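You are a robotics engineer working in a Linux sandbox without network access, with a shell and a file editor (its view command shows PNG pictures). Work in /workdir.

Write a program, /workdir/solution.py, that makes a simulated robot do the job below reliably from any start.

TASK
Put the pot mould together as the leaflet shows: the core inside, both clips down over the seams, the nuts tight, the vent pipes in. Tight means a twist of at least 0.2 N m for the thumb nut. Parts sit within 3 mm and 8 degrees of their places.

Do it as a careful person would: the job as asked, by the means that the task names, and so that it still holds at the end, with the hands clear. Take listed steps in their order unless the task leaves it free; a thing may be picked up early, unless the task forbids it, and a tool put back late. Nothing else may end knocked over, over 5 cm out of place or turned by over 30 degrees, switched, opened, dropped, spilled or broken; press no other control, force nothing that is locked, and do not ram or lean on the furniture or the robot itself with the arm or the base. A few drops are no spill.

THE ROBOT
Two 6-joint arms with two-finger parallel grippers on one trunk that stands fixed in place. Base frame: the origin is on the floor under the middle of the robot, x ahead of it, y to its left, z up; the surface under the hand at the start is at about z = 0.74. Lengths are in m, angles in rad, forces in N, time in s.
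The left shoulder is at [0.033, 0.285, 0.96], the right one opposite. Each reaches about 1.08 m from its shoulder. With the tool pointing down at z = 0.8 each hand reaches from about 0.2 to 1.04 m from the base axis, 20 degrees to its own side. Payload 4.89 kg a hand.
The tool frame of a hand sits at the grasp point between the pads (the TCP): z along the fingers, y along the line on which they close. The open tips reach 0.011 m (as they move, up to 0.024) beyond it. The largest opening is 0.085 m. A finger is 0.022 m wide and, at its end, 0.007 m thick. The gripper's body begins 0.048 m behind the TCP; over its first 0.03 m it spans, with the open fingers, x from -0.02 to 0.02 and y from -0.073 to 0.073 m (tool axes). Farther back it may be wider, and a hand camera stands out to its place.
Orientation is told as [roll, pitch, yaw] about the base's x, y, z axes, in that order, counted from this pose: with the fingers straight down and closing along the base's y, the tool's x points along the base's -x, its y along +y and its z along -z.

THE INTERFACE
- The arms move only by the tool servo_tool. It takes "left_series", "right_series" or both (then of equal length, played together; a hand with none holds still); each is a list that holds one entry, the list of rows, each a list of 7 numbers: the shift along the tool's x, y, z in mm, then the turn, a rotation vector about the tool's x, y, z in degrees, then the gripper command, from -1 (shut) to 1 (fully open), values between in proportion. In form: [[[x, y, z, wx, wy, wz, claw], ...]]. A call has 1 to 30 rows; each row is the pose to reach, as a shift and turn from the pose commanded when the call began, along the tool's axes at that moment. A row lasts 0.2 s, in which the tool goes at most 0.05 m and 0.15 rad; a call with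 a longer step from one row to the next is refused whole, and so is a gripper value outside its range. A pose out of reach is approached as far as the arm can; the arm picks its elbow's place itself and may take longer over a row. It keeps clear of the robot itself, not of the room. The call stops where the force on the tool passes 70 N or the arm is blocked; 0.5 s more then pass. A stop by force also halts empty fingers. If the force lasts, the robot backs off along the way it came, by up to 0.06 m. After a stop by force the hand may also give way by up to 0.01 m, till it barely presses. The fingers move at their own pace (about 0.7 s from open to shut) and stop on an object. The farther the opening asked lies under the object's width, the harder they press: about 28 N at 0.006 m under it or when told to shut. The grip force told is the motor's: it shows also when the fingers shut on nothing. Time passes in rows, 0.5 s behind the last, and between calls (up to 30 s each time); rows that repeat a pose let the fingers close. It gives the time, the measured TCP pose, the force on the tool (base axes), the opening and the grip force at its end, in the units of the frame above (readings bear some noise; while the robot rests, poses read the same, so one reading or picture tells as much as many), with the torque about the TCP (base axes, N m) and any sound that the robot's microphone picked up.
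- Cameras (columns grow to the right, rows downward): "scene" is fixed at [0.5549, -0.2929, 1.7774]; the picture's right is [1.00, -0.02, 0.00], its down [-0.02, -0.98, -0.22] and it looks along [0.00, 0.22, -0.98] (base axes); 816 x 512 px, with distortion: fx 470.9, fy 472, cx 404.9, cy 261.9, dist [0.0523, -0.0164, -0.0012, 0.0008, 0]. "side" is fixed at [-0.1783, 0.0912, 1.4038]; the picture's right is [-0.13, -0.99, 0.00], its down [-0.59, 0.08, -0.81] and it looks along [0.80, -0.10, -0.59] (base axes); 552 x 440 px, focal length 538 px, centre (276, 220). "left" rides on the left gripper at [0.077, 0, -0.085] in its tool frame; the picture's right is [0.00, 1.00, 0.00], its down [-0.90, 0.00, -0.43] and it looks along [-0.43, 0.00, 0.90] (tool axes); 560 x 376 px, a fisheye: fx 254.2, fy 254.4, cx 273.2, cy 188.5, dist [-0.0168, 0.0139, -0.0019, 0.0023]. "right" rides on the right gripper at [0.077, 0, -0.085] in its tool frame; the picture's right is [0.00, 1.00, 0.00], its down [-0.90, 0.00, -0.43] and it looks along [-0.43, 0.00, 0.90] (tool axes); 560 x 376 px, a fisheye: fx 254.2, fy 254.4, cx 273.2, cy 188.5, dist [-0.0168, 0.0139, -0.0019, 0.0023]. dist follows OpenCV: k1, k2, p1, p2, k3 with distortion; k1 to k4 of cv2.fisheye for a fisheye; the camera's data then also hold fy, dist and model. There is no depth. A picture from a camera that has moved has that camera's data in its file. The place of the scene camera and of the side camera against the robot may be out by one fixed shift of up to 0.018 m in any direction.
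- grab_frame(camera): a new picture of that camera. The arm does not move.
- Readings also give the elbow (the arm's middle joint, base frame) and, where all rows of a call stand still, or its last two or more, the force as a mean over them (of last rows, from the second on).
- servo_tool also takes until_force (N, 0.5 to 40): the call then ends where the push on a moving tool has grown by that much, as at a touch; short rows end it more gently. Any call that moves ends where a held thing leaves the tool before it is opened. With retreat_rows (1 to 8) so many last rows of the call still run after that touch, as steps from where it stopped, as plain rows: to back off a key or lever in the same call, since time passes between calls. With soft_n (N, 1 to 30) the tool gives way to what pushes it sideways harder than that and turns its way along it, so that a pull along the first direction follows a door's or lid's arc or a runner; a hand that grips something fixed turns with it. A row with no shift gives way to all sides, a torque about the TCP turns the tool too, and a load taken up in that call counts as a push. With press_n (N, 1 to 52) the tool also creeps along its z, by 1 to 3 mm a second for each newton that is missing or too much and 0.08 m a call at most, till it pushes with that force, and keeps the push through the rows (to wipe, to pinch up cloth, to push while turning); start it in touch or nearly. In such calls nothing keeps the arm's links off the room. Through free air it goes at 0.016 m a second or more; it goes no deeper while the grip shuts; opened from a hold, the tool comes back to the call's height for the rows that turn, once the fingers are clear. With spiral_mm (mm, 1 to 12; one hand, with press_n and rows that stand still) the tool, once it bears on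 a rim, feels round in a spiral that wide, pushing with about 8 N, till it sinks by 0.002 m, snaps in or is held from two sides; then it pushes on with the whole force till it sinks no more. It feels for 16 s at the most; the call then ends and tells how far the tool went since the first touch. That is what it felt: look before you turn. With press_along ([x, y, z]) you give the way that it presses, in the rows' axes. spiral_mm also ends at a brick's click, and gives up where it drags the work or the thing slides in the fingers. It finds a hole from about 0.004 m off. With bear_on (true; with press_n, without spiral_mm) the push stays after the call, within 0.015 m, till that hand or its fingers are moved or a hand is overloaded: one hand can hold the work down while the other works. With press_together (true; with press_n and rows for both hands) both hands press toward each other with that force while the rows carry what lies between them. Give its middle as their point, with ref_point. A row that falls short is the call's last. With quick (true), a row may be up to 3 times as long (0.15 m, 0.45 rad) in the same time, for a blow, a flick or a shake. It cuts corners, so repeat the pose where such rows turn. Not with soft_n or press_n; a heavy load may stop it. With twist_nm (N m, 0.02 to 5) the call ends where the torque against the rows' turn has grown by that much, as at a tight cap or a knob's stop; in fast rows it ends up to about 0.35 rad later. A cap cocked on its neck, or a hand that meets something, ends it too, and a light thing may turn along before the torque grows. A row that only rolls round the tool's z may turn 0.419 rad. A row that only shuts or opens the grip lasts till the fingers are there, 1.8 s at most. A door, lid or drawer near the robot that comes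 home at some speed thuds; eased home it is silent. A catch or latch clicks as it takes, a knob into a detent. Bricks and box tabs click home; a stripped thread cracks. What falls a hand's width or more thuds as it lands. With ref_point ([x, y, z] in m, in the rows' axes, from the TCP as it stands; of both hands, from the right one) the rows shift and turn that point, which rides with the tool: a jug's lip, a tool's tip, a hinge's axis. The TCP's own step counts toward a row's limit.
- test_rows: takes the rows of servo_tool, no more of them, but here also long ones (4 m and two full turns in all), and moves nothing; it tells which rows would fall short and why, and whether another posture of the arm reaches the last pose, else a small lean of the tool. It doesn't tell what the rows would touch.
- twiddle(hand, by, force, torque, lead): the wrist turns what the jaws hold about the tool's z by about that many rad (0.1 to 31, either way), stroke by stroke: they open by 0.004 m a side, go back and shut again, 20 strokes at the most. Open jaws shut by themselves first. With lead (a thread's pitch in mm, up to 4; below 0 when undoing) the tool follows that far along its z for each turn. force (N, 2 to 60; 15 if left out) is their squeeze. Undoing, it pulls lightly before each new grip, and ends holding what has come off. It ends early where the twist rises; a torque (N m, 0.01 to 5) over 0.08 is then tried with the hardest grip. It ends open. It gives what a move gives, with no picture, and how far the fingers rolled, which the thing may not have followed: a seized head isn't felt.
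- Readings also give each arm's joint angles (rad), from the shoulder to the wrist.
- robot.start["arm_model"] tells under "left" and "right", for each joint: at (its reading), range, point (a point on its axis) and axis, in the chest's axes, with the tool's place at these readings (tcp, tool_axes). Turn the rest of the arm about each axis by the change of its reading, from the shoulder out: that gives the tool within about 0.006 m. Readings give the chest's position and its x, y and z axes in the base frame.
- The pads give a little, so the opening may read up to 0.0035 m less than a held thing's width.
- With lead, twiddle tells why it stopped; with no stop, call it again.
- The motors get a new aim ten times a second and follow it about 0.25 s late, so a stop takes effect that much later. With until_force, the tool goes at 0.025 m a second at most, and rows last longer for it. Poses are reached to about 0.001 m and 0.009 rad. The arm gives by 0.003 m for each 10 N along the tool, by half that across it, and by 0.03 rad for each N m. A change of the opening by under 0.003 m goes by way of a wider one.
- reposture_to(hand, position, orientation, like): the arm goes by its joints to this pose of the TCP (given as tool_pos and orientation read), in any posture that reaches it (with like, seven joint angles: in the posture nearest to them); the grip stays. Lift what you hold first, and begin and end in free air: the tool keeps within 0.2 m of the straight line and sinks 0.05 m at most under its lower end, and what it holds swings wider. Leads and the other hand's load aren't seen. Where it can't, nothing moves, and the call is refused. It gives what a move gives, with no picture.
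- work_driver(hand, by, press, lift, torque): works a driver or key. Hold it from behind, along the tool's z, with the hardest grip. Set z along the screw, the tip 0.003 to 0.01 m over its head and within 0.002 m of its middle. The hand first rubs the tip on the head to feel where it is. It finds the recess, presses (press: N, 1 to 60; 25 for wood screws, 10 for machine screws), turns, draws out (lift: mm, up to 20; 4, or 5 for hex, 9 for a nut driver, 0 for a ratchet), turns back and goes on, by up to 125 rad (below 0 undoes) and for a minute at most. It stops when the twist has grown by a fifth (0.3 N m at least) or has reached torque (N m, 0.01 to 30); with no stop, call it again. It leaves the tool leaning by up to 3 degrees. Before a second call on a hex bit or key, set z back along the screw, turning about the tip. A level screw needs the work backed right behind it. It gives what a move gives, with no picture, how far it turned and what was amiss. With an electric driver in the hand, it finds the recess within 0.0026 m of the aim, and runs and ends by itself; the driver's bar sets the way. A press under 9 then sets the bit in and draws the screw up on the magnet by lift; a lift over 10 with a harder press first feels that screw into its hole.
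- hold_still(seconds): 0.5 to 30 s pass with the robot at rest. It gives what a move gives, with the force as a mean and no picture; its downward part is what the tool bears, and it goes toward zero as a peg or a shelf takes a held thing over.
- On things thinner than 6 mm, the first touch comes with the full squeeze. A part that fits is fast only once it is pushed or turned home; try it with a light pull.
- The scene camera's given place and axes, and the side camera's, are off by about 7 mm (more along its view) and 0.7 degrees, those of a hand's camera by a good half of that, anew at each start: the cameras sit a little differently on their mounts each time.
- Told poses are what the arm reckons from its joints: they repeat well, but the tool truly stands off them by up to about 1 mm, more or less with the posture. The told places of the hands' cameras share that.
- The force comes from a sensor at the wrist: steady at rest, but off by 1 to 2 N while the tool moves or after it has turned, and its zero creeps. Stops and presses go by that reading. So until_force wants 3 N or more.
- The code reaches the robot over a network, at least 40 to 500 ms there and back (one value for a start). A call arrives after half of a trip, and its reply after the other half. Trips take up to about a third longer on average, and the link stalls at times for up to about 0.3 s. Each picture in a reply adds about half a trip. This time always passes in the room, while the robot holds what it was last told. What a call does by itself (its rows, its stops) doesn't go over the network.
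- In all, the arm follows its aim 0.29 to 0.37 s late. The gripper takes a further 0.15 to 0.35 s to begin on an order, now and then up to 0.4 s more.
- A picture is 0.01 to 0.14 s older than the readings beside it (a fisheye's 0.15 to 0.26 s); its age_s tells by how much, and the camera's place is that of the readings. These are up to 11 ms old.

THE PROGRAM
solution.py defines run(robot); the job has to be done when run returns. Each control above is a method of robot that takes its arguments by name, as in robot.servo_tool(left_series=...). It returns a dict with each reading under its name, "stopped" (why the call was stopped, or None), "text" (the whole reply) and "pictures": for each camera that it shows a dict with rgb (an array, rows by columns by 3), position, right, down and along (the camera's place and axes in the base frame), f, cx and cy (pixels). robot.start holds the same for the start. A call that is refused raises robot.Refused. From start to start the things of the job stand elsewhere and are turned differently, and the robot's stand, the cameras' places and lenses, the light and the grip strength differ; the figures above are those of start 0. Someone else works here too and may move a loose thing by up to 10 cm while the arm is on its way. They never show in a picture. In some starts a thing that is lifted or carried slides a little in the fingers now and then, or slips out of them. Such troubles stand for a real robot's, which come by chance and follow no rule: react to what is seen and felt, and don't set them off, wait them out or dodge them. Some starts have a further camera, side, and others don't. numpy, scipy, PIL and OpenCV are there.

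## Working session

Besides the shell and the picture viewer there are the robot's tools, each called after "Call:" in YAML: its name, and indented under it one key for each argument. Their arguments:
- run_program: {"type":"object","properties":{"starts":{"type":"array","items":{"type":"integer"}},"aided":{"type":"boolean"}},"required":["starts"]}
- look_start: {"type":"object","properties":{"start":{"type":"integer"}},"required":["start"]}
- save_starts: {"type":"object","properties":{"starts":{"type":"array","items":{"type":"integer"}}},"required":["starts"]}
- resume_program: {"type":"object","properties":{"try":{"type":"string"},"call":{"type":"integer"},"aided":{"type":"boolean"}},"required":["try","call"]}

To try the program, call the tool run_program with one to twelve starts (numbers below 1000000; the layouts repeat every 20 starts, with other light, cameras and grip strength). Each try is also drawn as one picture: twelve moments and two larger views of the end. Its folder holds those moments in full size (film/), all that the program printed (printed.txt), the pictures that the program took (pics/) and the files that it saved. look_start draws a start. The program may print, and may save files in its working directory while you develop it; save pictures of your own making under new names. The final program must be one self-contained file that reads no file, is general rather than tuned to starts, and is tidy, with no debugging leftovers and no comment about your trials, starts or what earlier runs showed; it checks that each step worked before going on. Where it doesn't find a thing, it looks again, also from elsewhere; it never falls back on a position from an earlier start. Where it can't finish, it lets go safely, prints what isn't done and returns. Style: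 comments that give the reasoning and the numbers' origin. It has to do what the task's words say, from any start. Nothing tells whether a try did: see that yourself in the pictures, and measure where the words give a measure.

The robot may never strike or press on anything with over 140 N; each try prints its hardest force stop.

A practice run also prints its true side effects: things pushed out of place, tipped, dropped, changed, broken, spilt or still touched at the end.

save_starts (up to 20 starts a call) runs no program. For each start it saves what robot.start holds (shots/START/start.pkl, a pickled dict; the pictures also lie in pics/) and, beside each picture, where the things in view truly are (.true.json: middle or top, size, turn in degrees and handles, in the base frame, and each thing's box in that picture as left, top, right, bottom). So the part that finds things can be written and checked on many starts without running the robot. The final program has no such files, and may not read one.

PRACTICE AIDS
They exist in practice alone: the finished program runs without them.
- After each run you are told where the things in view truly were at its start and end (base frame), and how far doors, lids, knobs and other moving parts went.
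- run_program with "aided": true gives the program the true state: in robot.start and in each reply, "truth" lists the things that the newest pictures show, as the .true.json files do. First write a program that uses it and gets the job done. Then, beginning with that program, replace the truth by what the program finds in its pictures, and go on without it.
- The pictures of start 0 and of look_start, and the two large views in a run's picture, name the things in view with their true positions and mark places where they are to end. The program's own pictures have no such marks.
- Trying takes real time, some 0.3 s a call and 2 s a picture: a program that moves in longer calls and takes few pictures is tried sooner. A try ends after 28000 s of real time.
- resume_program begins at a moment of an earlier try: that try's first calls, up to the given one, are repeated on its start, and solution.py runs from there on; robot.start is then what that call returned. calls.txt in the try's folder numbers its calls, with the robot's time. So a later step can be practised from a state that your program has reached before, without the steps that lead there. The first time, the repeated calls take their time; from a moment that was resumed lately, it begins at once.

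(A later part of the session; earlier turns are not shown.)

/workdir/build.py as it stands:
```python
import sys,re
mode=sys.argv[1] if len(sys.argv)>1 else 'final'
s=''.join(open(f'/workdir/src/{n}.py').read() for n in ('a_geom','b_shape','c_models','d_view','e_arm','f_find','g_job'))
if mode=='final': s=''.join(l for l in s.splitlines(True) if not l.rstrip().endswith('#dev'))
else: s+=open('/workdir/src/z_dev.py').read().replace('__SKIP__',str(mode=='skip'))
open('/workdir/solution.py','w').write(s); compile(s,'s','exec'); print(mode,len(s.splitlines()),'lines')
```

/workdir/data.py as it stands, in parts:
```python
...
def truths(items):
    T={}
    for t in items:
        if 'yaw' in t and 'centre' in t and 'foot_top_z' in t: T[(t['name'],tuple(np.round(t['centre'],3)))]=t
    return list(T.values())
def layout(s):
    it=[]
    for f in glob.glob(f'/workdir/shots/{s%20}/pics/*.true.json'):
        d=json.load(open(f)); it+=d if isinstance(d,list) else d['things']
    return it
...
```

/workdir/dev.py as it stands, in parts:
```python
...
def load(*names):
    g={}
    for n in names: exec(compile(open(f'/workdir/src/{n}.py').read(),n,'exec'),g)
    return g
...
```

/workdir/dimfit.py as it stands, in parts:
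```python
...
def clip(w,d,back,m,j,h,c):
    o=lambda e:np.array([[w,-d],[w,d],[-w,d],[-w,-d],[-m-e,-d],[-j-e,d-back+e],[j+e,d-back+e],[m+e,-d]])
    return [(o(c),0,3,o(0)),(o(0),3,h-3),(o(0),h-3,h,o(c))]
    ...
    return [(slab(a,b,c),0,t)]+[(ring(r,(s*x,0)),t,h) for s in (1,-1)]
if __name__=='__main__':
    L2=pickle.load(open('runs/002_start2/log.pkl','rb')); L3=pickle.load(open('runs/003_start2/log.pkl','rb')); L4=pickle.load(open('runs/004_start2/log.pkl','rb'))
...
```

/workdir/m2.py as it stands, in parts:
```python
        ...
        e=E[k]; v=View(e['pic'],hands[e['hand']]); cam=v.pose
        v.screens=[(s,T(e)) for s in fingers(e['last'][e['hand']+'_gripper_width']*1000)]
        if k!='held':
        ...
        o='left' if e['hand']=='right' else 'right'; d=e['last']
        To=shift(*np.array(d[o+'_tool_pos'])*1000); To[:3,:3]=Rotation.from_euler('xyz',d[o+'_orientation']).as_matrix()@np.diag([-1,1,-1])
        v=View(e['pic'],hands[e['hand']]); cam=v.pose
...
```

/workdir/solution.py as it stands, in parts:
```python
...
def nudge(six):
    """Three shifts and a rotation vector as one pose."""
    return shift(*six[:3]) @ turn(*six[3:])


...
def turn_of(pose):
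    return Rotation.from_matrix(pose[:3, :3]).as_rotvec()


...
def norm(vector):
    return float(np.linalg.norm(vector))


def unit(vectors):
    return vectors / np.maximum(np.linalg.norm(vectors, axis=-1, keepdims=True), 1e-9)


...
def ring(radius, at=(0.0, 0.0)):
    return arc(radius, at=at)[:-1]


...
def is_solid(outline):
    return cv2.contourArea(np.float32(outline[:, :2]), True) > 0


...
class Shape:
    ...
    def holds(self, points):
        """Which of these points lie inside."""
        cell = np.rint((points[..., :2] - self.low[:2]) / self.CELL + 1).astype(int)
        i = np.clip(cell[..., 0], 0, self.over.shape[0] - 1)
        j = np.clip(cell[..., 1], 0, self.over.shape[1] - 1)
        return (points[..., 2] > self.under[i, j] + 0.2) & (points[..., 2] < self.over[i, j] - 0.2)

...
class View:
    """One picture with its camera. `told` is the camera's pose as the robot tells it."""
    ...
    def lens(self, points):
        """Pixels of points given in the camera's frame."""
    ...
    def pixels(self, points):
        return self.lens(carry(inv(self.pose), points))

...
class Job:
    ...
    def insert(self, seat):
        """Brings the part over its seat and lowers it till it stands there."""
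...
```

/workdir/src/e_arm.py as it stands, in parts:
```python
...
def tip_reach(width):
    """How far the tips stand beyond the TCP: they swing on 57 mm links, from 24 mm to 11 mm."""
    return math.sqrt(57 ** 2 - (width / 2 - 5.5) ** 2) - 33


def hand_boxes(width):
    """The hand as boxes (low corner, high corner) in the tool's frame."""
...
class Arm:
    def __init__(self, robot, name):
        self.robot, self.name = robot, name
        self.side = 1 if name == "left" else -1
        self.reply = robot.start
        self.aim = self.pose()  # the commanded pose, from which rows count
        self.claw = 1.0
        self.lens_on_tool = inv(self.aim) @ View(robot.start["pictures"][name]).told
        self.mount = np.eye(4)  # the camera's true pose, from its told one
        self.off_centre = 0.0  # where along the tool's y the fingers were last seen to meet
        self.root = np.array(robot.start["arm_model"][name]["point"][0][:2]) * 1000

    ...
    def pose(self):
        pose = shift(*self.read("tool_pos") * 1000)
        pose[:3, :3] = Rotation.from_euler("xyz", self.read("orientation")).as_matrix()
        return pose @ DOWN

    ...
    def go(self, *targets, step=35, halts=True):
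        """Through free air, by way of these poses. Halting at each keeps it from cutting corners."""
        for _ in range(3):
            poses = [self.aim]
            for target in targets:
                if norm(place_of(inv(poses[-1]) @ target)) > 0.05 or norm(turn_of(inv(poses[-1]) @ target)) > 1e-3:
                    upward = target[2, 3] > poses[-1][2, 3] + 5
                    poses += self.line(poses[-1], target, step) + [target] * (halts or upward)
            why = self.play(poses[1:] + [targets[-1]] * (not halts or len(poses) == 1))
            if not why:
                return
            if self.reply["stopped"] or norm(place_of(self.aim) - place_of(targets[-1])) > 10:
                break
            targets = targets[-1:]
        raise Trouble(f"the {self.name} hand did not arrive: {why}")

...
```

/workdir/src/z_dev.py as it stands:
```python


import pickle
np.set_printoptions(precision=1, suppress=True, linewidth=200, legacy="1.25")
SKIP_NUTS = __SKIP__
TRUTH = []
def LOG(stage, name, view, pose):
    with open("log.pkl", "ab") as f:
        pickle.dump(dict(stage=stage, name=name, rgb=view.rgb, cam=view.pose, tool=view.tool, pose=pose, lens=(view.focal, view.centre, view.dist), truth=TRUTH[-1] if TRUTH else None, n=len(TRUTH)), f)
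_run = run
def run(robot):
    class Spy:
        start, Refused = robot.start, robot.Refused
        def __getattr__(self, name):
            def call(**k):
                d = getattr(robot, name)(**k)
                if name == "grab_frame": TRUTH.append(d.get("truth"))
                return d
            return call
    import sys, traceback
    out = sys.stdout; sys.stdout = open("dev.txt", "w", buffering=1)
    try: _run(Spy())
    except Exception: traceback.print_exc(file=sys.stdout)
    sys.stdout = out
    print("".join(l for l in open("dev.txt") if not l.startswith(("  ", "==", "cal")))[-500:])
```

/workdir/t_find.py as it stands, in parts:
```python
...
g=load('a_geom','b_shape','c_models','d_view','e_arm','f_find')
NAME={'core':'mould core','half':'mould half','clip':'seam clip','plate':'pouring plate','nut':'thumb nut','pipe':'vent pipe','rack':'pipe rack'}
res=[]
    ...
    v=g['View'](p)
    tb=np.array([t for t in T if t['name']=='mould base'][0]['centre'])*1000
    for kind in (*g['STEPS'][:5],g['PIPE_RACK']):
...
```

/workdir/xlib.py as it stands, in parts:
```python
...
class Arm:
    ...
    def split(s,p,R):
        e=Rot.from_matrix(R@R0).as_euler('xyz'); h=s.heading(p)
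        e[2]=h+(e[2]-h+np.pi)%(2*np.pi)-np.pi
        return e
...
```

```bash
cd /workdir; sed -i 's/upward = target\[2, 3\] > poses\[-1\]\[2, 3\] + 5/upward = bool(target[2, 3] > poses[-1][2, 3] + 5)/' src/e_arm.py; cat runs/007_start40/dev.txt runs/007_start45/dev.txt | grep -v "^  File\|^    " | cut -c1-200
cat > mock.py <<'E'
"""Kinematic stand-in for the robot: flat-shaded pictures, simple grasping and contact. For logic tests only."""
import sys,pickle,math,numpy as np,cv2,importlib.util,os
sys.path.insert(0,'/workdir'); import data
spec=importlib.util.spec_from_file_location('S','/workdir/solution.py'); S=importlib.util.module_from_spec(spec); spec.loader.exec_module(S)
from scipy.spatial.transform import Rotation as Ro
shift,turn,inv,carry=S.shift,S.turn,S.inv,S.carry
COL={'core':(225,70,105),'half':(45,140,120),'clip':(215,90,25),'plate':(90,120,205),'nut':(200,160,45),'pipe':(30,28,26),'rack':(205,170,110),'base':(150,145,140)}
KIND={k.name:k for k in (*S.STEPS,S.PIPE_RACK)}
NAME={'mould core':'core','mould half':'half','seam clip':'clip','pouring plate':'plate','thumb nut':'nut','vent pipe':'pipe','pipe rack':'rack','mould base':'base'}
class Refused(Exception): pass
class B:
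    def __init__(s,name,pose): s.name,s.pose=name,pose; s.shape=S.BASE if name=='base' else KIND[name].shape
class Mock:
    Refused=Refused
    def __init__(s,n,events=None):
        s.st=pickle.load(open(f'/workdir/shots/{n%20}/start.pkl','rb')); s.rng=np.random.default_rng(n); s.t=0; s.events=events or (lambda m,w:None); s.n=0; s.hits=[]
        s.bodies=[]
        for t in data.truths(data.layout(n)):
            if t['name'] in NAME:
                nm=NAME[t['name']]; p=shift(t['centre'][0]*1000,t['centre'][1]*1000,t['foot_top_z'][0]*1000)@turn(z=math.radians(t['yaw']))
                s.bodies.append(B(nm,p@shift(-36) if nm=='half' else p))
        pipes=[b for b in s.bodies if b.name=='pipe']; s.bodies=[b for b in s.bodies if b.name!='rack']
        d=pipes[0].pose[:2,3]-pipes[1].pose[:2,3]; s.bodies.append(B('rack',shift(*(pipes[0].pose[:2,3]+pipes[1].pose[:2,3])/2,740)@turn(z=math.atan2(d[1],d[0]))))
        s.start=s.st; s.tool={};s.lens={};s.w={};s.held={};s.mount={}
        for a in ('left','right'):
            A=S.Arm(s,a); s.tool[a]=A.aim; s.lens[a]=A.lens_on_tool; s.w[a]=85; s.held[a]=None; s.mount[a]=S.nudge(s.rng.normal(size=6)*[2,2,2,.005,.005,.005])
        s.rays={}
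    def base(s): return [b for b in s.bodies if b.name=='base'][0]
    def reply(s,stopped=None,text=''):
        d={'time':s.t,'stopped':stopped,'text':text+str(stopped),'pictures':{}}
        for a,T in s.tool.items():
            d[a+'_tool_pos']=list(T[:3,3]/1000); d[a+'_orientation']=list(Ro.from_matrix((T@S.DOWN)[:3,:3]).as_euler('xyz')); d[a+'_gripper_width']=s.w[a]/1000; d[a+'_force']=[0,0,0]
        return d
    def depth(s,b,pose):
        """how deep a body at this pose sticks in things"""
        pts=carry(pose,np.vstack([b.shape.skin,b.shape.corners]))
        if pts[:,2].min()<739.7: return 'table'
        for o in s.bodies:
            if o is b or np.linalg.norm(carry(o.pose,o.shape.middle)-carry(pose,b.shape.middle))>o.shape.radius+b.shape.radius: continue
            if o.name=='rack' and b.name=='pipe':
                q=carry(inv(o.pose),pts[pts[:,2].argmin()])
                if q[2]>11.7 and min(np.hypot(q[0]-28,q[1]),np.hypot(q[0]+28,q[1]))<6: continue
            if o.name=='base' and b.name=='core' and np.linalg.norm((o.pose-pose)[:2,3])<3 and pose[2,2]>.99 and pose[2,3]>757.7: continue
            if o.name=='base' and b.name=='nut' and pose[2,2]>.99 and not getattr(b,'on',0):
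                q=carry(inv(o.pose),pose[:3,3])
                if np.hypot(abs(q[0])-60,q[1])<2:
                    if q[2]<78.7: return 'thread'
                    continue
            if o.shape.holds(carry(inv(o.pose),pts)).sum()>3 or b.shape.holds(carry(inv(pose)@o.pose,np.vstack([o.shape.corners,o.shape.skin]))).sum()>25: return o.name
    def bump(s,a,T):
        bx=S.hand_boxes(s.w[a]); c=np.array([[b[i,0],b[j,1],b[k,2]] for b in bx for i in (0,1) for j in (0,1) for k in (0,1)])
        if carry(T,c)[:,2].min()<739.5: return 'table'
        for o in s.bodies:
            if s.held[a] and o is s.held[a][0] or np.linalg.norm(o.pose[:3,3]-T[:3,3])>300: continue
            p=carry(inv(T)@o.pose,o.shape.skin)
            if ((p>bx[:,0,None]+1)&(p<bx[:,1,None]-1)).all(2).any(): return o.name
    def settle(s,b):
        k=KIND[b.name]; up=b.pose[2,:3]
        def near(r):
            u=r[2,:3]
            return abs(u[2]-up[2]) if k.is_round else min(np.linalg.norm(u*m-up) for m in {'clip':[(1,1,1),(-1,1,-1)],'half':[(1,1,1),(1,-1,-1)]}.get(b.name,[(1,1,1)]))
        e=min(near(r) for r in k.rests)
        if e>0.25: print('   MOCK: let go askew',b.name,round(e,2))
        z=b.pose[2,3]
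        while not s.depth(b,shift(z=-.3)@b.pose): b.pose=shift(z=-.3)@b.pose
        if z-b.pose[2,3]>4: print('   MOCK: fell',b.name,round(z-b.pose[2,3]))
    def fingers(s,a,claw):
        w=(claw+1)*42.5; T=s.tool[a]
        if s.held[a]:
            if w>s.w[a]+1: b=s.held[a][0]; s.held[a]=None; s.w[a]=w; s.settle(b)
            return
        if w<s.w[a]-.5:
            for b in s.bodies:
                p=carry(inv(T)@b.pose,np.vstack([b.shape.edges[:,:3],b.shape.skin])); p=p[(abs(p[:,0])<11)&(p[:,2]<S.tip_reach(40))&(p[:,2]>-14)&(abs(p[:,1])<s.w[a]/2+1)]
                if len(p)>5 and np.ptp(p[:,1])>w:
                    b.pose=shift(*(-T[:3,1]*(p[:,1].max()+p[:,1].min())/2))@b.pose; s.w[a]=np.ptp(p[:,1])-.3; s.held[a]=(b,inv(T)@b.pose); s.t+=.7; s.events(s,'grip'); return
        s.w[a]=w
    def move(s,a,T):
        A=s.tool[a]; d=inv(A)@T; six=np.r_[d[:3,3],S.turn_of(d)]; low=min(A[2,3],T[2,3])<900
        n=int(max(np.linalg.norm(six[:3])/(0.4 if np.linalg.norm(six[:3])<6 else 4),np.linalg.norm(six[3:])/.03)*low)+1
        for k in range(1,n+1):
            P=A@S.nudge(six*k/n); h=s.held[a]
            why=low and (s.bump(a,P) or h and (P[2,3]<s.tool[a][2,3]-.01 or np.linalg.norm((P-s.tool[a])[:2,3])>1) and s.depth(h[0],P@h[1]))
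            if why: return why
            s.tool[a]=P
            if h: h[0].pose=P@h[1]
    def servo_tool(s,left_series=None,right_series=None,until_force=None,press_n=None,spiral_mm=None,**k):
        a='left' if left_series else 'right'; rows=(left_series or right_series)[0]; A=s.tool[a]; prev=np.eye(4); s.t+=.8
        assert 1<=len(rows)<=30
        for r in rows:
            P=S.nudge(np.r_[r[:3],np.radians(r[3:6])]); d=inv(prev)@P; prev=P
            if np.linalg.norm(d[:3,3])>50 or np.linalg.norm(S.turn_of(d))>.15 or abs(r[6])>1: raise Refused(f'step {r}')
        if press_n:
            s.t+=2+6*bool(spiral_mm)
            def sink():
                for _ in range(400):
                    if s.move(a,shift(z=-.2)@s.tool[a]): return
            sink(); T=s.tool[a]; h=s.held[a]
            for t in np.arange(0,(spiral_mm or 0)*10,.4):
                P=shift(t/10*math.cos(t),t/10*math.sin(t),-2)@T
                if h and not s.depth(h[0],P@h[1]): s.tool[a]=P; h[0].pose=P@h[1]; sink(); break
            return s.reply()
        for r in rows:
            s.t+=.2; why=s.move(a,A@S.nudge(np.r_[r[:3],np.radians(r[3:6])]))
            if why:
                if not until_force: print('   MOCK: CRASH into',why,s.tool[a][:3,3].round()); s.hits.append(why)
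                return s.reply('the force on the tool changed')
            s.fingers(a,r[6]); had=s.held[a]; s.a=a; s.events(s,'row')
            if had and not s.held[a]: s.w[a]=0; return s.reply('the held thing left the tool')
        return s.reply()
    def twiddle(s,hand,**k):
        s.fingers(hand,-1); s.t+=170
        if s.held[hand]:
            b=s.held[hand][0]
            if not getattr(b,'on',0): b.on=1; dz=812-b.pose[2,3]; b.pose=shift(z=dz)@b.pose; s.tool[hand]=shift(z=dz)@s.tool[hand]
            s.held[hand]=None; s.w[hand]=34
            return s.reply('the twist at the wrist rose to the torque asked for')
        return s.reply()
    def grab_frame(s,camera):
        p=dict(s.st['pictures'][camera]); s.t+=.6
        if camera in s.tool:
            C=s.tool[camera]@s.lens[camera]; p.update(position=C[:3,3]/1000,right=C[:3,0],down=C[:3,1],along=C[:3,2])
        v=S.View(p,s.mount.get(camera)); K=2; im=np.full((v.size[1]*K,v.size[0]*K,3),(212,205,198),np.uint8); eye=v.pose[:3,3]; faces=[]
        def add(pts,col,n,key):
            if carry(inv(v.pose),pts)[:,2].min()>3: faces.append((key,np.int32((v.pixels(pts)*K+(K-1)/2)*16),tuple(float(c) for c in np.array(col)*(.78+.22*n[2]+.12*n[0]))))
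        def body(shape,pose,col,pri=0):
            e=carry(inv(pose),eye); far=np.linalg.norm(carry(pose,shape.middle)-eye); R=pose[:3,:3]
            for w in sorted(shape.walls,key=lambda w:(not S.is_solid(w[0]),abs(w[:,0,2].mean()-e[2])*-1)):
                lo,up=w; n=S.unit(np.cross(np.roll(lo,-1,0)-lo,up-lo)); solid=S.is_solid(lo)
                for k in np.argsort(-np.linalg.norm(lo-e,axis=1)):
                    if solid and n[k]@(e-lo[k])>0: j=(k+1)%len(lo); add(carry(pose,np.array([lo[k],lo[j],up[j],up[k]])),col,R@n[k],(pri,-far))
                if shape is S.BASE and up[0,2]>60 and not pri: continue
                for rim,c in ((lo,-1),(up,1)):
                    if (e[2]-rim[0,2])*c>0: add(carry(pose,rim),col if solid else np.array(col)*.3,R[:,2]*c*(1 if rim[0,2]!=18 else .2),(pri,-far))
            if shape is S.CORE and e[2]<0: add(carry(pose,np.c_[S.ring(7),np.zeros(len(S.ring(7)))]),np.array(col)*.4,R[:,2],(pri,-far))
        for b in s.bodies:
            hold=any(h and h[0] is b for h in s.held.values())
            body(b.shape,b.pose,COL[b.name],9 if hold else {'base':0,'rack':0,'core':1,'half':2,'clip':2,'plate':4}.get(b.name,5) if carry(b.pose,b.shape.middle)[2]>770 or b.name in('base','rack') else 2)
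        if camera in s.tool:
            for lo,hi in S.hand_boxes(s.w[camera])[3:]:
                c=v.pixels(carry(s.tool[camera],np.array([[(lo,hi)[i][0],(lo,hi)[j][1],(lo,hi)[k][2]] for i in (0,1) for j in (0,1) for k in (0,1)])))
                faces.append(((10,0),cv2.convexHull(np.int32(c*K*16))[:,0],(45,38,35)))
        for _,px,col in sorted(faces,key=lambda f:f[0]): cv2.fillPoly(im,[px],col,shift=4)
        im=cv2.resize(im,tuple(v.size),interpolation=cv2.INTER_AREA); p['rgb']=np.uint8(np.clip(im+s.rng.normal(size=im.shape)*1.5,0,255))
        cv2.imwrite(f'/tmp/mock/{s.n:03d}.png',p['rgb'][:,:,::-1]); s.n+=1; s.events(s,'look')
        return {'pictures':{camera:p}}
    def report(s):
        Bp=s.base().pose
        print('MOCK t',round(s.t),'crashes',s.hits,[(b.name,tuple(int(round(x)) for x in (inv(Bp)@b.pose)[:3,3]),round(float(b.pose[2,2]),2)) for b in s.bodies if b.name not in('base','rack')])
os.makedirs('/tmp/mock',exist_ok=True); os.chdir('/tmp/mock')
if __name__=='__main__':
    m=Mock(int(sys.argv[1])); (S._run if hasattr(S,'_run') else S.run)(m); m.report()
E
python3 build.py full; time python3 mock.py 2 2>&1 | cut -c1-170 | tail -60
```

```text
cal right [-0.7  0.   0.2] [ 3.4 -7.7 -3.9] 0.8
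cal left [2.1 0.6 0.2] [-1.  -6.5 -6. ] 0.82
== core t 69
   pair [430.9 -73.9 759.4] 0.5 0.95 0.95
   examine [431.9 -73.8 759. ] [(13.4, 0.84, 1.0, 0.0), (9.8, 0.7, -1.0, -3.1), (5.6, 0.39, -0.0, -2.9), (4.1, 0.28, -0.0, 0.5)] 0.99
   plan [0.0, 0.0, 3.0, 3.0]
   examine [431.8 -73.2 759. ] [(13.1, 0.86, 1.0, 0.0), (4.9, 0.35, -1.0, -3.1), (3.6, 0.25, -0.0, -2.9), (3.1, 0.22, -0.0, 0.2)] 1.0
   plan [0.0, 0.0, 3.0, 3.0]
   held [-0.   0.2 30.1] 0.73 w 52.7 bias [-0.2 -0.2  0. ]
Traceback (most recent call last):
TypeError: can't multiply sequence by non-int of type 'numpy.bool'
cal right [3.7 2.8 1. ] [-0.7  1.   3.7] 0.74
cal left [ 1.7 -1.1 -9.9] [-2.8 -5.4 -4.5] 0.82
== core t 63
   pair [479.2  36.7 758.3] 0.5 0.93 0.93
   examine [479.9  36.6 759. ] [(13.6, 0.85, 1.0, 0.0), (8.3, 0.65, -1.0, 3.1), (5.5, 0.39, -0.0, 3.1), (5.3, 0.39, -0.0, 1.5)] 0.99
   plan [0.3, 0.3, 3.3, 3.3]
   examine [481.2  36.1 759. ] [(13.0, 0.85, 1.0, -0.0), (6.9, 0.49, -1.0, 3.1), (5.0, 0.35, -0.0, 3.0), (3.0, 0.21, -0.0, -0.2)] 1.0
   plan [0.3, 0.3, 3.3, 3.3]
   held [ 0.2 -1.2 29.7] 0.72 w 51.8 bias [-0.  -0.3  0. ]
Traceback (most recent call last):
TypeError: can't multiply sequence by non-int of type 'numpy.bool'
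full 1224 lines
   pair [ 289.3 -179.2  753.8] 0.5 0.95 0.95
   examine [ 290.  -179.   747.5] [(11.1, 0.89, 1.0, 0.0), (9.5, 0.69, 0.6, -1.8), (9.4, 0.67, 0.6, -1.4), (9.2, 0.66, 0.6, 2.2)] 1.0
   plan [0.7, 0.7, 3.7, 3.7]
   examine [ 290.4 -179.   747.5] [(12.8, 0.98, 1.0, 0.0), (8.0, 0.6, 0.6, 2.3), (6.5, 0.48, 0.6, -2.1), (6.4, 0.46, 0.6, -1.6)] 1.0
   plan [0.7, 0.7, 3.7, 3.7]
   held [-0.2  0.  26.5] 0.83 w 25.7 bias [ 0.9 -1.4 -0. ]
   in hand [ 0.  -0.1] 0.1 foot [ 0.1  0.  -0.1] 0.8 0.99
   base [-0.2  0.1] 0.7 1536
   down [0.  0.  0.2]
   twiddle [460.3  32.5 838.5] the twist at the wrist rose to the torque asked for []
   base [-0.1 -0.1] 0.74 1519
   after [-0.5  0.   0.8 -0. ] 0.99 1.0
== nut t 473
   pair [371.7 111.8 752.9] 0.5 0.95 0.96
   examine [371.4 111.6 747.5] [(12.4, 0.92, 1.0, 0.0), (10.3, 0.75, 0.6, -2.4), (9.8, 0.71, 0.6, 1.9), (9.5, 0.58, -1.0, 3.1)] 1.0
   plan [0.8, 0.8, 3.8, 3.8]
   examine [372.4 112.  747.5] [(12.8, 0.98, 1.0, 0.0), (7.4, 0.55, 0.6, 2.1), (6.8, 0.52, 0.6, -2.4), (6.4, 0.48, 0.6, 3.0)] 1.0
   plan [0.8, 0.8, 3.8, 3.8]
   held [-0.2  0.  26.5] 0.83 w 25.7 bias [ 0.9 -1.2 -0. ]
   in hand [ 0. -0.] -0.0 foot [-0.  0. -0.] 0.78 0.99
   base [0.9 0.1] 0.68 1401
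   down [ 0.  -0.   0.2]
   twiddle [458.5 -87.2 838.5] the twist at the wrist rose to the torque asked for []
   base [-0.1  0.1] 0.69 1379
   after [-0.6  0.   0.7 -0. ] 0.97 1.0
== pipe t 671
   pair [ 418.6 -193.9  922.8] 2.0 0.57 0.83
   pair [ 467.6 -232.9  782.1] 0.6 0.57 0.83
   pair [ 472.9 -177.2  778. ] 0.4 0.84 0.83
   pair [ 418.8 -193.8  921.4] 2.6 0.84 0.83
   pair [ 468.5 -233.1  778. ] 0.4 0.84 0.83
   examine [ 472.8 -177.3  778.5] [(11.3, 0.94, 1.0, 1.5)] 1.0
   plan [0.1, 0.1, 5.0, 5.0]
   examine [ 473.1 -177.   778.5] [(11.3, 0.95, 1.0, 1.5)] 1.0
   plan [0.1, 0.1, 5.0, 5.0]
   held [-0.2  0.  57. ] 0.81 w 11.3 bias [ 0.7 -1.4  0. ]
   in hand [-0.  0.] 0.0 foot [-0. -0.  0.] 0.94 1.0
   base [-0.4  0.2] 0.78 1685
   in hand [-0.  0.] -0.0 foot [-0.1  0.   0. ] 0.93 1.0
   base [ 0.1 -0.1] 0.76 1487
   down [ 0.   0.  -0.3]
   press [ 0.   0.  -0.3]
   base [-0.2  0. ] 0.77 1531
   after [-0.3 -0.4  0.4 -0. ] 0.94 1.0
== pipe t 705
   pair [ 468.6 -233.2  777.7] 0.6 0.86 0.88
   examine [ 468.8 -233.3  778.5] [(11.2, 0.94, 1.0, 1.5)] 1.0
   plan [0.8, 0.8, 6.8, 6.8]
   examine [ 469.2 -233.   778.5] [(10.9, 0.91, 1.0, 1.5)] 1.0
   plan [0.8, 0.8, 6.8, 6.8]
   held [-0.2  0.1 57. ] 0.85 w 11.3 bias [ 0.7 -1.4  0. ]
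   in hand [ 0.4 -0.5] -0.2 foot [ 0.2  0.  -0.5] 0.88 1.0
   base [ 0.1 -0.4] 0.86 1585
   in hand [ 0.  -0.1] -0.1 foot [-0.   0.  -0.1] 0.9 1.0
   base [0.1 0.1] 0.83 1469
   down [-0.   0.  -0.3]
   press [-0.   0.  -0.3]
   base [-0.1 -0.1] 0.84 1837
   after [-0.5 -0.3  0.4 -0. ] 0.95 1.0
MOCK t 745 crashes [] [('core', (0, 0, 18), 1.0), ('half', (-1, 0, 14), 1.0), ('clip', (-1, 57, 14), 1.0), ('half', (0, 0, 14), 1.0), ('clip', (-1, -57, 14), 1.0), ('plat
real	1m19.673s
user	1m17.994s
sys	0m1.911s
```

```bash
cd /workdir; python3 build.py skip
```

```text
skip 1224 lines
```

Call:
run_program:
  starts: [40,42,45,48]
  aided: true

```text
start 40: the program ran to its end; ended at 576 s after 242 calls; force stops 0; side effects: none; picture: runs/008_start40/film.png
truly, at the start (base frame, m): mould base middle [0.601, -0.022, 0.781], turned -58.0 degrees; mould core middle [0.432, -0.073, 0.759], turned -157.0 degrees; mould half middle [0.402, 0.219, 0.765], turned 150.0 degrees; seam clip middle [0.63, 0.152, 0.76], turned -52.0 degrees; mould half middle [0.344, 0.05, 0.765], turned -101.0 degrees; seam clip middle [0.531, 0.269, 0.76], turned 72.0 degrees; pouring plate middle [0.86, -0.136, 0.755], turned 127.0 degrees; vent pipe middle [0.625, -0.249, 0.778], turned 129.0 degrees; vent pipe middle [0.66, -0.293, 0.778], turned 129.0 degrees; thumb nut middle [0.705, -0.124, 0.747], turned -74.0 degrees; thumb nut middle [0.744, 0.037, 0.747], turned -14.0 degrees; pipe rack middle [0.642, -0.271, 0.75], turned -51.0 degrees; teal mailer left inner wall middle [0.889, -0.385, 0.741], turned to 0.0 degrees (shut 90.0, open 0.0); leaflet middle [0.851, 0.184, 0.873], turned -54.0 degrees; teal mailer left wall top middle [0.914, -0.409,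 0.741], turned to 0.0 degrees (shut 90.0, open 0.0); teal mailer left front ear middle [0.884, -0.502, 0.741], turned to -0.0 degrees (shut 90.0, open 0.0)
truly, at the end (base frame, m): mould base middle [0.601, -0.023, 0.781], turned -58.0 degrees; mould core middle [0.601, -0.023, 0.777], turned -156.0 degrees; mould half middle [0.581, 0.008, 0.779], turned 122.0 degrees; seam clip middle [0.648, 0.007, 0.774], turned -58.0 degrees; mould half middle [0.62, -0.054, 0.779], turned -57.0 degrees; seam clip middle [0.553, -0.053, 0.774], turned 122.0 degrees; pouring plate middle [0.601, -0.023, 0.819], turned 122.0 degrees; vent pipe middle [0.576, -0.038, 0.83], turned 168.0 degrees; vent pipe middle [0.627, -0.007, 0.83], turned 167.0 degrees; thumb nut middle [0.632, -0.074, 0.827], turned -118.0 degrees; thumb nut middle [0.569, 0.028, 0.827], turned -57.0 degrees
truly, parts that move: teal mailer left inner wall turns from 90 (shut) to 0 (open) degrees: 0 at the start, 0 to 0 on the way, 0 at the end; teal mailer left wall top turns from 90 (shut) to 0 (open) degrees: 0 at the start, 0 to 0 on the way, 0 at the end; teal mailer left front ear turns from 90 (shut) to 0 (open) degrees: -0 at the start, -0 to -0 on the way, -0 at the end; teal mailer left outer wall turns from 90 (shut) to 0 (open) degrees: 0 at the start, 0 to 0 on the way, 0 at the end; teal mailer left back ear turns from 90 (shut) to 0 (open) degrees: 0 at the start, 0 to 0 on the way, 0 at the end; teal mailer left lid wing turns from 90 (shut) to 0 (open) degrees: 0 at the start, 0 to 0 on the way, 0 at the end

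start 42: the program ran to its end; ended at 541 s after 250 calls; force stops 0; side effects: none; picture: runs/008_start42/film.png
truly, at the start (base frame, m): mould base middle [0.459, -0.028, 0.781], turned -91.0 degrees; mould core middle [0.528, 0.184, 0.759], turned 0.0 degrees; mould half middle [0.326, 0.279, 0.765], turned 11.0 degrees; seam clip middle [0.605, 0.031, 0.76], turned -168.0 degrees; mould half middle [0.506, 0.279, 0.765], turned -108.0 degrees; seam clip middle [0.325, 0.073, 0.76], turned 9.0 degrees; pouring plate middle [0.59, -0.282, 0.755], turned 76.0 degrees; vent pipe middle [0.472, -0.178, 0.778], turned 86.0 degrees; vent pipe middle [0.469, -0.234, 0.778], turned 86.0 degrees; thumb nut middle [0.372, 0.112, 0.747], turned -48.0 degrees; thumb nut middle [0.29, -0.179, 0.747], turned -114.0 degrees; pipe rack middle [0.471, -0.206, 0.75], turned -94.0 degrees; leaflet middle [0.739, 0.038, 0.873], turned -92.0 degrees; teal mailer left lid wing middle [0.582, -0.54, 0.741], turned to 0.0 degrees (shut 90.0, open 0.0); teal mailer left inner wall middle [0.407, -0.451, 0.741], turned to 0.0 degrees (shut 90.0, open 0.0); teal mailer left back ear middle [0.494, -0.53, 0.741], turned to 0.0 degrees (shut 90.0, open 0.0)
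truly, at the end (base frame, m): mould base middle [0.458, -0.028, 0.781], turned -91.0 degrees; mould core middle [0.459, -0.028, 0.777], turned 44.0 degrees; mould half middle [0.459, 0.007, 0.779], turned 89.0 degrees; seam clip middle [0.515, -0.03, 0.774], turned -91.0 degrees; mould half middle [0.458, -0.065, 0.779], turned -91.0 degrees; seam clip middle [0.401, -0.028, 0.774], turned 89.0 degrees; pouring plate middle [0.459, -0.028, 0.819], turned 90.0 degrees; vent pipe middle [0.429, -0.028, 0.83], turned 90.0 degrees; vent pipe middle [0.489, -0.028, 0.83], turned 89.0 degrees; thumb nut middle [0.458, -0.088, 0.827], turned -94.0 degrees; thumb nut middle [0.459, 0.032, 0.827], turned 177.0 degrees; teal mailer front wall middle [0.319, -0.65, 0.741], turned to 0.0 degrees (shut 90.0, open 0.0); teal mailer left front ear middle [0.32, -0.53, 0.741], turned to -0.0 degrees (shut 90.0, open 0.0); teal mailer middle [0.407, -0.65, 0.741], turned -90.0 degrees; teal mailer left outer wall middle [0.407, -0.52, 0.741], turned to 0.0 degrees (shut 90.0, open 0.0); teal mailer left wall top middle [0.407, -0.485, 0.741], turned to 0.0 degrees (shut 90.0, open 0.0)
truly, parts that move: teal mailer left lid wing turns from 90 (shut) to 0 (open) degrees: 0 at the start, 0 to 0 on the way, 0 at the end; teal mailer left inner wall turns from 90 (shut) to 0 (open) degrees: 0 at the start, 0 to 0 on the way, 0 at the end; teal mailer left back ear turns from 90 (shut) to 0 (open) degrees: 0 at the start, 0 to 0 on the way, 0 at the end; teal mailer front wall turns from 90 (shut) to 0 (open) degrees: 0 at the start, 0 to 0 on the way, 0 at the end; teal mailer left front ear turns from 90 (shut) to 0 (open) degrees: -0 at the start, -0 to -0 on the way, -0 at the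 end; teal mailer left outer wall turns from 90 (shut) to 0 (open) degrees: 0 at the start, 0 to 0 on the way, 0 at the end; teal mailer left wall top turns from 90 (shut) to 0 (open) degrees: 0 at the start, 0 to 0 on the way, 0 at the end
Trying again: the nut has fallen over.

start 45: the program ran to its end; ended at 473 s after 234 calls; force stops 0; side effects: none; picture: runs/008_start45/film.png
truly, at the start (base frame, m): mould base middle [0.66, 0.009, 0.781], turned 89.0 degrees; mould core middle [0.48, 0.038, 0.759], turned -76.0 degrees; mould half middle [0.413, 0.341, 0.765], turned 176.0 degrees; seam clip middle [0.702, 0.161, 0.76], turned 71.0 degrees; mould half middle [0.585, 0.28, 0.765], turned 111.0 degrees; seam clip middle [0.478, 0.212, 0.76], turned 37.0 degrees; pouring plate middle [0.684, -0.239, 0.755], turned 109.0 degrees; vent pipe middle [0.507, -0.063, 0.778], turned 74.0 degrees; vent pipe middle [0.492, -0.117, 0.778], turned 74.0 degrees; thumb nut middle [0.549, 0.167, 0.747], turned -65.0 degrees; thumb nut middle [0.391, 0.046, 0.747], turned 130.0 degrees; leaflet middle [0.866, 0.162, 0.873], turned -95.0 degrees; pipe rack middle [0.499, -0.09, 0.75], turned -106.0 degrees; teal mailer left inner wall middle [0.507, -0.351, 0.741], turned to 0.0 degrees (shut 90.0, open 0.0); teal mailer left wall top middle [0.507, -0.385, 0.741], turned to 0.0 degrees (shut 90.0, open 0.0); teal mailer left back ear middle [0.594, -0.43, 0.741], turned to 0.0 degrees (shut 90.0, open 0.0)
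truly, at the end (base frame, m): mould base middle [0.66, 0.009, 0.781], turned 89.0 degrees; mould core middle [0.66, 0.009, 0.777], turned -48.0 degrees; mould half middle [0.659, -0.027, 0.779], turned -91.0 degrees; seam clip middle [0.603, 0.011, 0.774], turned 88.0 degrees; mould half middle [0.661, 0.045, 0.779], turned 88.0 degrees; seam clip middle [0.716, 0.007, 0.774], turned -92.0 degrees; pouring plate middle [0.66, 0.009, 0.819], turned -91.0 degrees; vent pipe middle [0.69, 0.008, 0.83], turned 74.0 degrees; vent pipe middle [0.629, 0.01, 0.83], turned 74.0 degrees; thumb nut middle [0.661, 0.069, 0.827], turned -66.0 degrees; thumb nut middle [0.659, -0.051, 0.827], turned 130.0 degrees; teal mailer front wall middle [0.419, -0.55, 0.741], turned to 0.0 degrees (shut 90.0, open 0.0); teal mailer right front ear middle [0.42, -0.67, 0.741], turned to -0.0 degrees (shut 90.0, open 0.0); teal mailer left front ear middle [0.42, -0.43, 0.741], turned to -0.0 degrees (shut 90.0, open 0.0); teal mailer middle [0.507, -0.55, 0.741], turned -90.0 degrees; teal mailer right outer wall middle [0.507, -0.68, 0.741], turned to -0.0 degrees (shut 90.0, open 0.0)
truly, parts that move: teal mailer left inner wall turns from 90 (shut) to 0 (open) degrees: 0 at the start, 0 to 0 on the way, 0 at the end; teal mailer left wall top turns from 90 (shut) to 0 (open) degrees: 0 at the start, 0 to 0 on the way, 0 at the end; teal mailer left back ear turns from 90 (shut) to 0 (open) degrees: 0 at the start, 0 to 0 on the way, 0 at the end; teal mailer left lid wing turns from 90 (shut) to 0 (open) degrees: 0 at the start, 0 to 0 on the way, 0 at the end; teal mailer front wall turns from 90 (shut) to 0 (open) degrees: 0 at the start, 0 to 0 on the way, 0 at the end; teal mailer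 right front ear turns from 90 (shut) to 0 (open) degrees: -0 at the start, -0 to -0 on the way, -0 at the end; teal mailer left front ear turns from 90 (shut) to 0 (open) degrees: -0 at the start, -0 to -0 on the way, -0 at the end; teal mailer right outer wall turns from 90 (shut) to 0 (open) degrees: -0 at the start, -0 to -0 on the way, -0 at the end
Trying again: the half is no longer where it was seen.

start 48: the program ran to its end; ended at 941 s after 512 calls; force stops 0; side effects: none; picture: runs/008_start48/film.png
truly, at the start (base frame, m): mould base middle [0.434, -0.033, 0.781], turned 5.0 degrees; mould core middle [0.37, 0.154, 0.759], turned 23.0 degrees; mould half middle [0.407, 0.272, 0.765], turned 47.0 degrees; seam clip middle [0.393, 0.091, 0.76], turned -81.0 degrees; mould half middle [0.591, 0.172, 0.765], turned -8.0 degrees; seam clip middle [0.653, -0.131, 0.76], turned -52.0 degrees; pouring plate middle [0.364, -0.201, 0.755], turned -11.0 degrees; vent pipe middle [0.554, -0.159, 0.778], turned 101.0 degrees; vent pipe middle [0.564, -0.214, 0.778], turned 101.0 degrees; thumb nut middle [0.462, -0.363, 0.747], turned 4.0 degrees; thumb nut middle [0.484, -0.249, 0.747], turned 131.0 degrees; teal mailer left inner wall middle [0.457, -0.501, 0.741], turned to 0.0 degrees (shut 90.0, open 0.0); pipe rack middle [0.559, -0.187, 0.75], turned -79.0 degrees; teal mailer left back ear middle [0.544, -0.58, 0.741], turned to 0.0 degrees (shut 90.0, open 0.0); teal mailer left lid wing middle [0.632, -0.59, 0.741], turned to 0.0 degrees (shut 90.0, open 0.0); teal mailer left wall top middle [0.457, -0.535, 0.741], turned to 0.0 degrees (shut 90.0, open 0.0)
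truly, at the end (base frame, m): mould base middle [0.434, -0.033, 0.781], turned 5.0 degrees; mould core middle [0.434, -0.032, 0.777], turned 47.0 degrees; mould half middle [0.47, -0.03, 0.779], turned 5.0 degrees; seam clip middle [0.429, 0.023, 0.774], turned 5.0 degrees; mould half middle [0.398, -0.036, 0.779], turned -175.0 degrees; seam clip middle [0.439, -0.09, 0.774], turned -175.0 degrees; pouring plate middle [0.435, -0.033, 0.819], turned 5.0 degrees; vent pipe middle [0.432, -0.004, 0.83], turned 20.0 degrees; vent pipe middle [0.564, -0.214, 0.778], turned 101.0 degrees; thumb nut middle [0.374, -0.038, 0.827], turned 11.0 degrees; thumb nut middle [0.494, -0.028, 0.827], turned 138.0 degrees; teal mailer left front ear middle [0.37, -0.58, 0.741], turned to -0.0 degrees (shut 90.0, open 0.0); teal mailer front wall middle [0.369, -0.7, 0.741], turned to 0.0 degrees (shut 90.0, open 0.0); teal mailer left outer wall middle [0.457, -0.57, 0.741], turned to 0.0 degrees (shut 90.0, open 0.0); teal mailer left wall top middle [0.457, -0.535, 0.741], turned to 0.0 degrees (shut 90.0, open 0.0); teal mailer left inner wall middle [0.457, -0.501, 0.741], turned to 0.0 degrees (shut 90.0, open 0.0)
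truly, parts that move: teal mailer left inner wall turns from 90 (shut) to 0 (open) degrees: 0 at the start, 0 to 0 on the way, 0 at the end; teal mailer left back ear turns from 90 (shut) to 0 (open) degrees: 0 at the start, 0 to 0 on the way, 0 at the end; teal mailer left lid wing turns from 90 (shut) to 0 (open) degrees: 0 at the start, 0 to 0 on the way, 0 at the end; teal mailer left wall top turns from 90 (shut) to 0 (open) degrees: 0 at the start, 0 to 0 on the way, 0 at the end; teal mailer left front ear turns from 90 (shut) to 0 (open) degrees: -0 at the start, -0 to -0 on the way, -0 at the end; teal mailer front wall turns from 90 (shut) to 0 (open) degrees: 0 at the start, 0 to 0 on the way, 0 at the end; teal mailer left outer wall turns from 90 (shut) to 0 (open) degrees: 0 at the start, 0 to 0 on the way, 0 at the end
he clip does not go into its place.
Trying again: the clip does not go into its place.
Trying again: the right hand did not arrive: it fell short.
Trying again: the right hand did not arrive: it fell short.
Trying again: the right hand did not arrive: it fell short.
Trying again: the right hand did not arrive: it fell short.
Trying again: the right hand did not arrive: it fell short.
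Trying again: the right hand did not arrive: it fell short.
Stopped: a pipe could not be fitted. Not done: pipe.
```

```bash
cd /workdir; cat > sm.py <<'E'
import sys,re
# compact view of dev.txt
keep=sys.argv[2].split(',') if len(sys.argv)>2 else None
out=[]
for l in open(sys.argv[1]+'/dev.txt'):
    l=re.sub(r'\s+',' ',l.strip()).replace('[ ','[').replace(' ]',']').replace(', ',',').replace('it sank and bears again,or is held from two sides','sank')
    w=l.split(' ')[0]
    if w in('pair','plan') and not keep: continue
    if keep and w not in keep and w not in('==','Trying','Stopped:'): continue
    if w=='examine' and not keep: m=re.findall(r'\(([^)]*)\)',l); l='ex '+' '.join(','.join(x.split(',')[:3]) for x in m[:2])+' c'+l.split(' ')[-1]
    out.append(('\n' if w in('==','Trying') else '| ')+l)
print(' '.join(out))
E
python3 sm.py runs/008_start48 | cut -c1-1500
```

```text
| cal right [0.9 -1.4 1.1] [-6.7 3.6 -2.1] 0.78 | cal left [-1.5 3.5 -0.8] [-2.5 3.6 2.1] 0.82 
== core t 66 | ex 11.4,0.78,1.0 8.1,0.65,-1.0 c0.97 | ex 13.0,0.86,1.0 6.9,0.5,-1.0 c1.0 | held [0.2 -0.9 30.] 0.74 w 52.5 bias [0. -0.3 0.] | in hand [-0.2 0.8] -0.0 foot [-0.3 0. 0.8] 0.86 1.0 | base [-0.4 -0.1] 0.88 370 | in hand [-0.1 0.7] 0.1 foot [-0. 0. 0.7] 0.86 1.0 | base [0.5 0.2] 0.85 357 | down [0.2 0.3 0.1] | press [0.2 0.3 0.1] | base [0. -0.1] 0.9 460 | after [-0.2 -0.4 0.1 0.] 0.81 1.0 
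== half t 106 | ex 22.3,0.94,1.0 c0.95 | ex 20.8,0.97,1.0 c0.87 | held [57.5 -0.9 38.2] 0.86 w 19.9 bias [0. -0.1 0.] | in hand [0. -0.1] -0.1 foot [-0.1 0. 0.1] 0.93 0.88 | base [-0.3 0.2] 0.78 438 | down [0.5 -0.2 -0.2] | press [0.5 -0.3 -0.3] | base [-0. 0.1] 0.79 537 | after [0.5 -0. -0.7 -0.] 0.95 0.7 
== half t 141 | ex 20.9,0.94,1.0 c0.92 | ex 20.3,0.95,1.0 c0.97 | held [58.2 -0.9 38.3] 0.89 w 19.9 bias [-0. 0.1 0.] | in hand [0. -0.1] -0.0 foot [-0. 0. -0.] 0.95 0.96 | base [0.2 -0.5] 0.78 808 | down [-0.3 -0.3 69.] | spiral [-0.7 1.7 -0.1] stopped in row 3 (left hand): sank; the commanded pose is now the measured one | press [-0.7 1.7 -0.1] | base [0.3 0.] 0.82 894 | after [0.4 0.1 -0.2 -0.] 0.95 0.8 
== clip t 182 | ex 14.2,0.71,1.0 11.2,0.6,1.0 c0.86 | ex 14.6,0.82,1.0 9.2,0.55,1.0 c0.99 | held [-0.3 -1. 32.3] 0.73 w 21.6 bias [0.4 -2.7 0.] | in hand [-1.7 4.] -1.5 foot [-2.6 0. 4.] 0.89 1.0 | base [-0.8 -0.1] 0.77 1538 | down [-0.1 0. 45.9] | spiral [0.9 2.2 -4.3] stopped in row 3 (left hand): sank; the commanded pose is now the measured one | press [1. 2.1 -4.4] | in hand [-0.3 0.1] 0.0 foot [-0.3 0. 0.1] 0.88 1.0 | base [0.2 -0.] 0.65 1538 | down [0.1 -0.1 46.] | spiral [-0.6 2.3 -4.1] stopped in row 3 (left hand): sank; the commanded pose is now the measured one | press [-0.5 2.2 -4.2] | in hand [-0.2 -0.] 0.0 foot [-0.2 0. -0.] 0.88 1.0 | base [0.1 0.] 0.58 1604 | down [0.4 -0.1 45.9] | spiral [1.4 2. -4.1] stopped in row 3 (left hand): sank; the commanded pose is now the measured one | press [1.7 2. -4.2] | in hand [-0.3 0.1] 0.0 foot [-0.3 0. 0.1] 0.86 1.0 | base [-0.2 -0.2] 0.66 1547 | down [-0.4 -0.1 45.8] | spiral [0.2 2.4 -4.] stopped in row 3 (left hand): sank; the commanded pose is now the measured one | press [0.3 2.4 -4.1] 
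Trying again: the clip does not go into its place. 
== clip t 282 | ex 15.6,0.81,1.0 12.5,0.67,1.0 c0.79 | ex 13.7,0.76,1.0 9.8,0.53,1.0 c1.0 | held [-1. -0.9 32.3] 0.7 w 21.6 bias [-1.2 1.3 0.] | in hand [-0.1 0.1] 0.1 foot [-0.1 0. 0.1] 0.85 1.0 | base [0.2 0.3] 0.55 1609 | down [-0.2 -0.2 -0.1] | press [-0.1 -0.2 -0.2] | base [-0.3 -0.2] 0.61 1465 | after [-0.6 -0.7 -0.6 -0.] 0.7 0.75 
== clip t 316 | ex 16.2,0.8,1.0 12.2,0.65,1.0 c0.72 | ex 15.4,0.86,1.0 9.8,0.62,1.0 c1.0 | held [-0.6 -0.8 31.3] 0.87 w 21.6 bias [0.3 -2.4 0.] | in hand [-2.3 4.3] -0.9 foot [-2.8 0. 4.3] 0.76 1.0 | base [-0.7 0.4] 0.61 1709 | down [0.2 0. -3.3] | press [0.3 0.1 -4.4] | in hand [-0.6 0.2] 0.3 foot [-0.4 0. 0.2] 0.76 1.0 | base [0. 0.4] 0.64 1675 | down [-0.5 0.3 -3.] | press [-0.1 0.4 -4.3] | in hand [-0.5 0.1] 0.4 foot [-0.3 0. 0.2] 0.76 1.0 | base [0.3 0.2] 0.66 1674 | down [-0.2 -0.2 -2.7] | press [-0.1 -0.1 -4.2] | in hand [-0.5 0.2] 0.1 foot [-0.4 0. 0.2] 0.77 1.0 | base [-0.4 0.] 0.65 1742 | down [-0.3 -0.3 -2.7] | press [0.1 -0.2 -4.1] 
Trying again: the clip does not go into its place. 
== clip t 396 | ex 12.5,0.64,1.0 10.8,0.59,1.0 c0.8 | ex 15.5,0.87,1.0 9.2,0.58,1.0 c0.99 | held [-0.5 -0.6 31.7] 0.86 w 21.6 bias [0.3 -2.2 0.] | in hand [-2.3 4.2] -1.4 foot [-3.1 0. 4.2] 0.79 1.0 | base [0.1 -0.1] 0.66 1700 | down [-0.3 -0.3 -2.3] | press [-0.1 -0.4 -3.9] | in hand [0. -0.1] -0.3 foot [-0.1 0. -0.1] 0.83 1.0 | base [0. -0.1] 0.66 1747 | down [0. 0.1 -2.4] | press [0.1 0.2 -4.] | in hand [0. -0.2] -0.1 foot [0. 0. -0.2] 0.78 1.0 | base [0.1 0.4] 0.66 1682 | down [-0. -0.1 -2.9] | press [0.3 0. -4.1] | in hand [-0. 0.] -0.3 foot [-0.2 0. -0.] 0.85 1.0 | base [-0.1 -0.1] 0.6 1681 | down [-0.1 -0.3 -2.9] | press [0.2 -0.1 -4.1] 
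Trying again: the clip does not go into its place. 
== clip t 469 | ex 12.3,0.63,1.0 11.6,0.64,1.0 c0.81 | ex 15.3,0.85,1.0 9.3,0.58,1.0 c0.98 | held [-0.5 -0.5 32.2] 0.87 w 21.6 bias [-1.8 1.7 0.] | in hand [-0.2 2.8] -0.5 foot [-0.5 0. 2.8] 0.82 0.99 | base [0.5 0.] 0.58 1703 | down [-0. -0.5 0.2] | press [0.1 -0.4 0.1] | base [-0.3 -0.1] 0.64 1609 | after [-0.1 1.4 -0.4 0.] 0.7 0.8 
== plate t 502 | ex 21.5,0.81,1.0 21.3,0.8,1.0 c0.92 | ex 20.7,0.8,1.0 20.6,0.8,1.0 c0.98 | held [0.8 -0.6 33.8] 0.77 w 35.9 bias [0.1 -0.2 0.] | in hand [-0.1 0.1] 0.0 foot [-0.1 0. 0.1] 0.76 0.97 | base [0.4 -0.3] 0.79 830 | down [0.7 -0.3 18.5] | spiral [0.2 0.4 0.2] stopped in row 3 (right hand): sank; the commanded pose is now the measured one | press [0.2 0.4 0.1] | base [0.2 0.1] 0.69 937 | after [-0.1 0.1 0.4 -0.] 0.8 0.97 
== nut t 548 | ex 11.5,0.87,1.0 10.8,0.77,0.6 c0.97 | ex 11.6,0.87,1.0 8.4,0.52,-1.0 c1.0 | held [0.2 -0.6 26.7] 0.87 w 26.5 bias [0.2 -0.7 0.] | in hand [-0.9 1.4] -0.9 foot [-1.3 0. 1.4] 0.93 0.98 | base [-0. -0.3] 0.67 1244 | down [0.7 -0.2 -1.3] | base [-0.1 -0.] 0.69 1189 | after [-0.4 -0.5 0. 0.] 0.88 0.88 
== nut t 583 | ex 12.2,0.9,1.0 9.8,0.71,0.6 c0.99 | ex 11.5,0.88,1.0 7.3,0.45,-1.0 c0.91 | held [-0.9 -0.6 27.1] 0.87 w 26.9 bias [0.4 -1.2 0.] | in hand [-0.8 1.2] -0.8 foot [-1.2 0. 1.2] 0.9 0.97 | base [0.5 0.9] 0.75 1278 | down [0.6 0.5 -1.] | base [-0.1 -0.3] 0.81 1444 | after [-0.5 0.3 0.2 -0.] 0.73 0.93 
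== pipe t 615 | ex 10.7,0.89,1.0 c0.61 | ex 9.7,0.82,1.0 c1.0 | held [0.2 -0.6 56.9] 0.46 w 11.5 bias [-1.1 1.3 0.] | in hand [0.2 -0.1] -0.4 foot [-0.2 0. -0.1] 0.62 1.0 | base [-0.3 -0.6] 0.73 1537 | in hand [0.7 -0.8] -0.4 foot [0.3 0. -0.8] 0.68 1.0 | base [-0.2 0.3] 0.71 1478 | down [0.5 0.1 8.1] | spiral [0.9 0.3 0.1] stopped in row 3 (right hand): sank; the commanded pose is now the measured one | press [1. 0.5 0.1] | base [0. -0.2] 0.71 1800 | after [-0.9 -0.5 -0.2 0.] 0.77 1.0 
== pipe t 678 
Trying again: the right hand did not arrive: it fell short. 
== pipe t 751 
Trying again: the right hand did not arrive: it fell short. 
== pipe t 800 
Trying again: the right hand did not arrive: it fell short. 
== pipe t 835 
Trying again: the right hand did not arrive: it fell short. 
== pipe t 866 
Trying again: the right hand did not arrive: it fell short. 
== pipe t 904 
Trying again: the right hand did not arrive: it fell short. | Stopped: a pipe could not be fitted. Not done: pipe.
```

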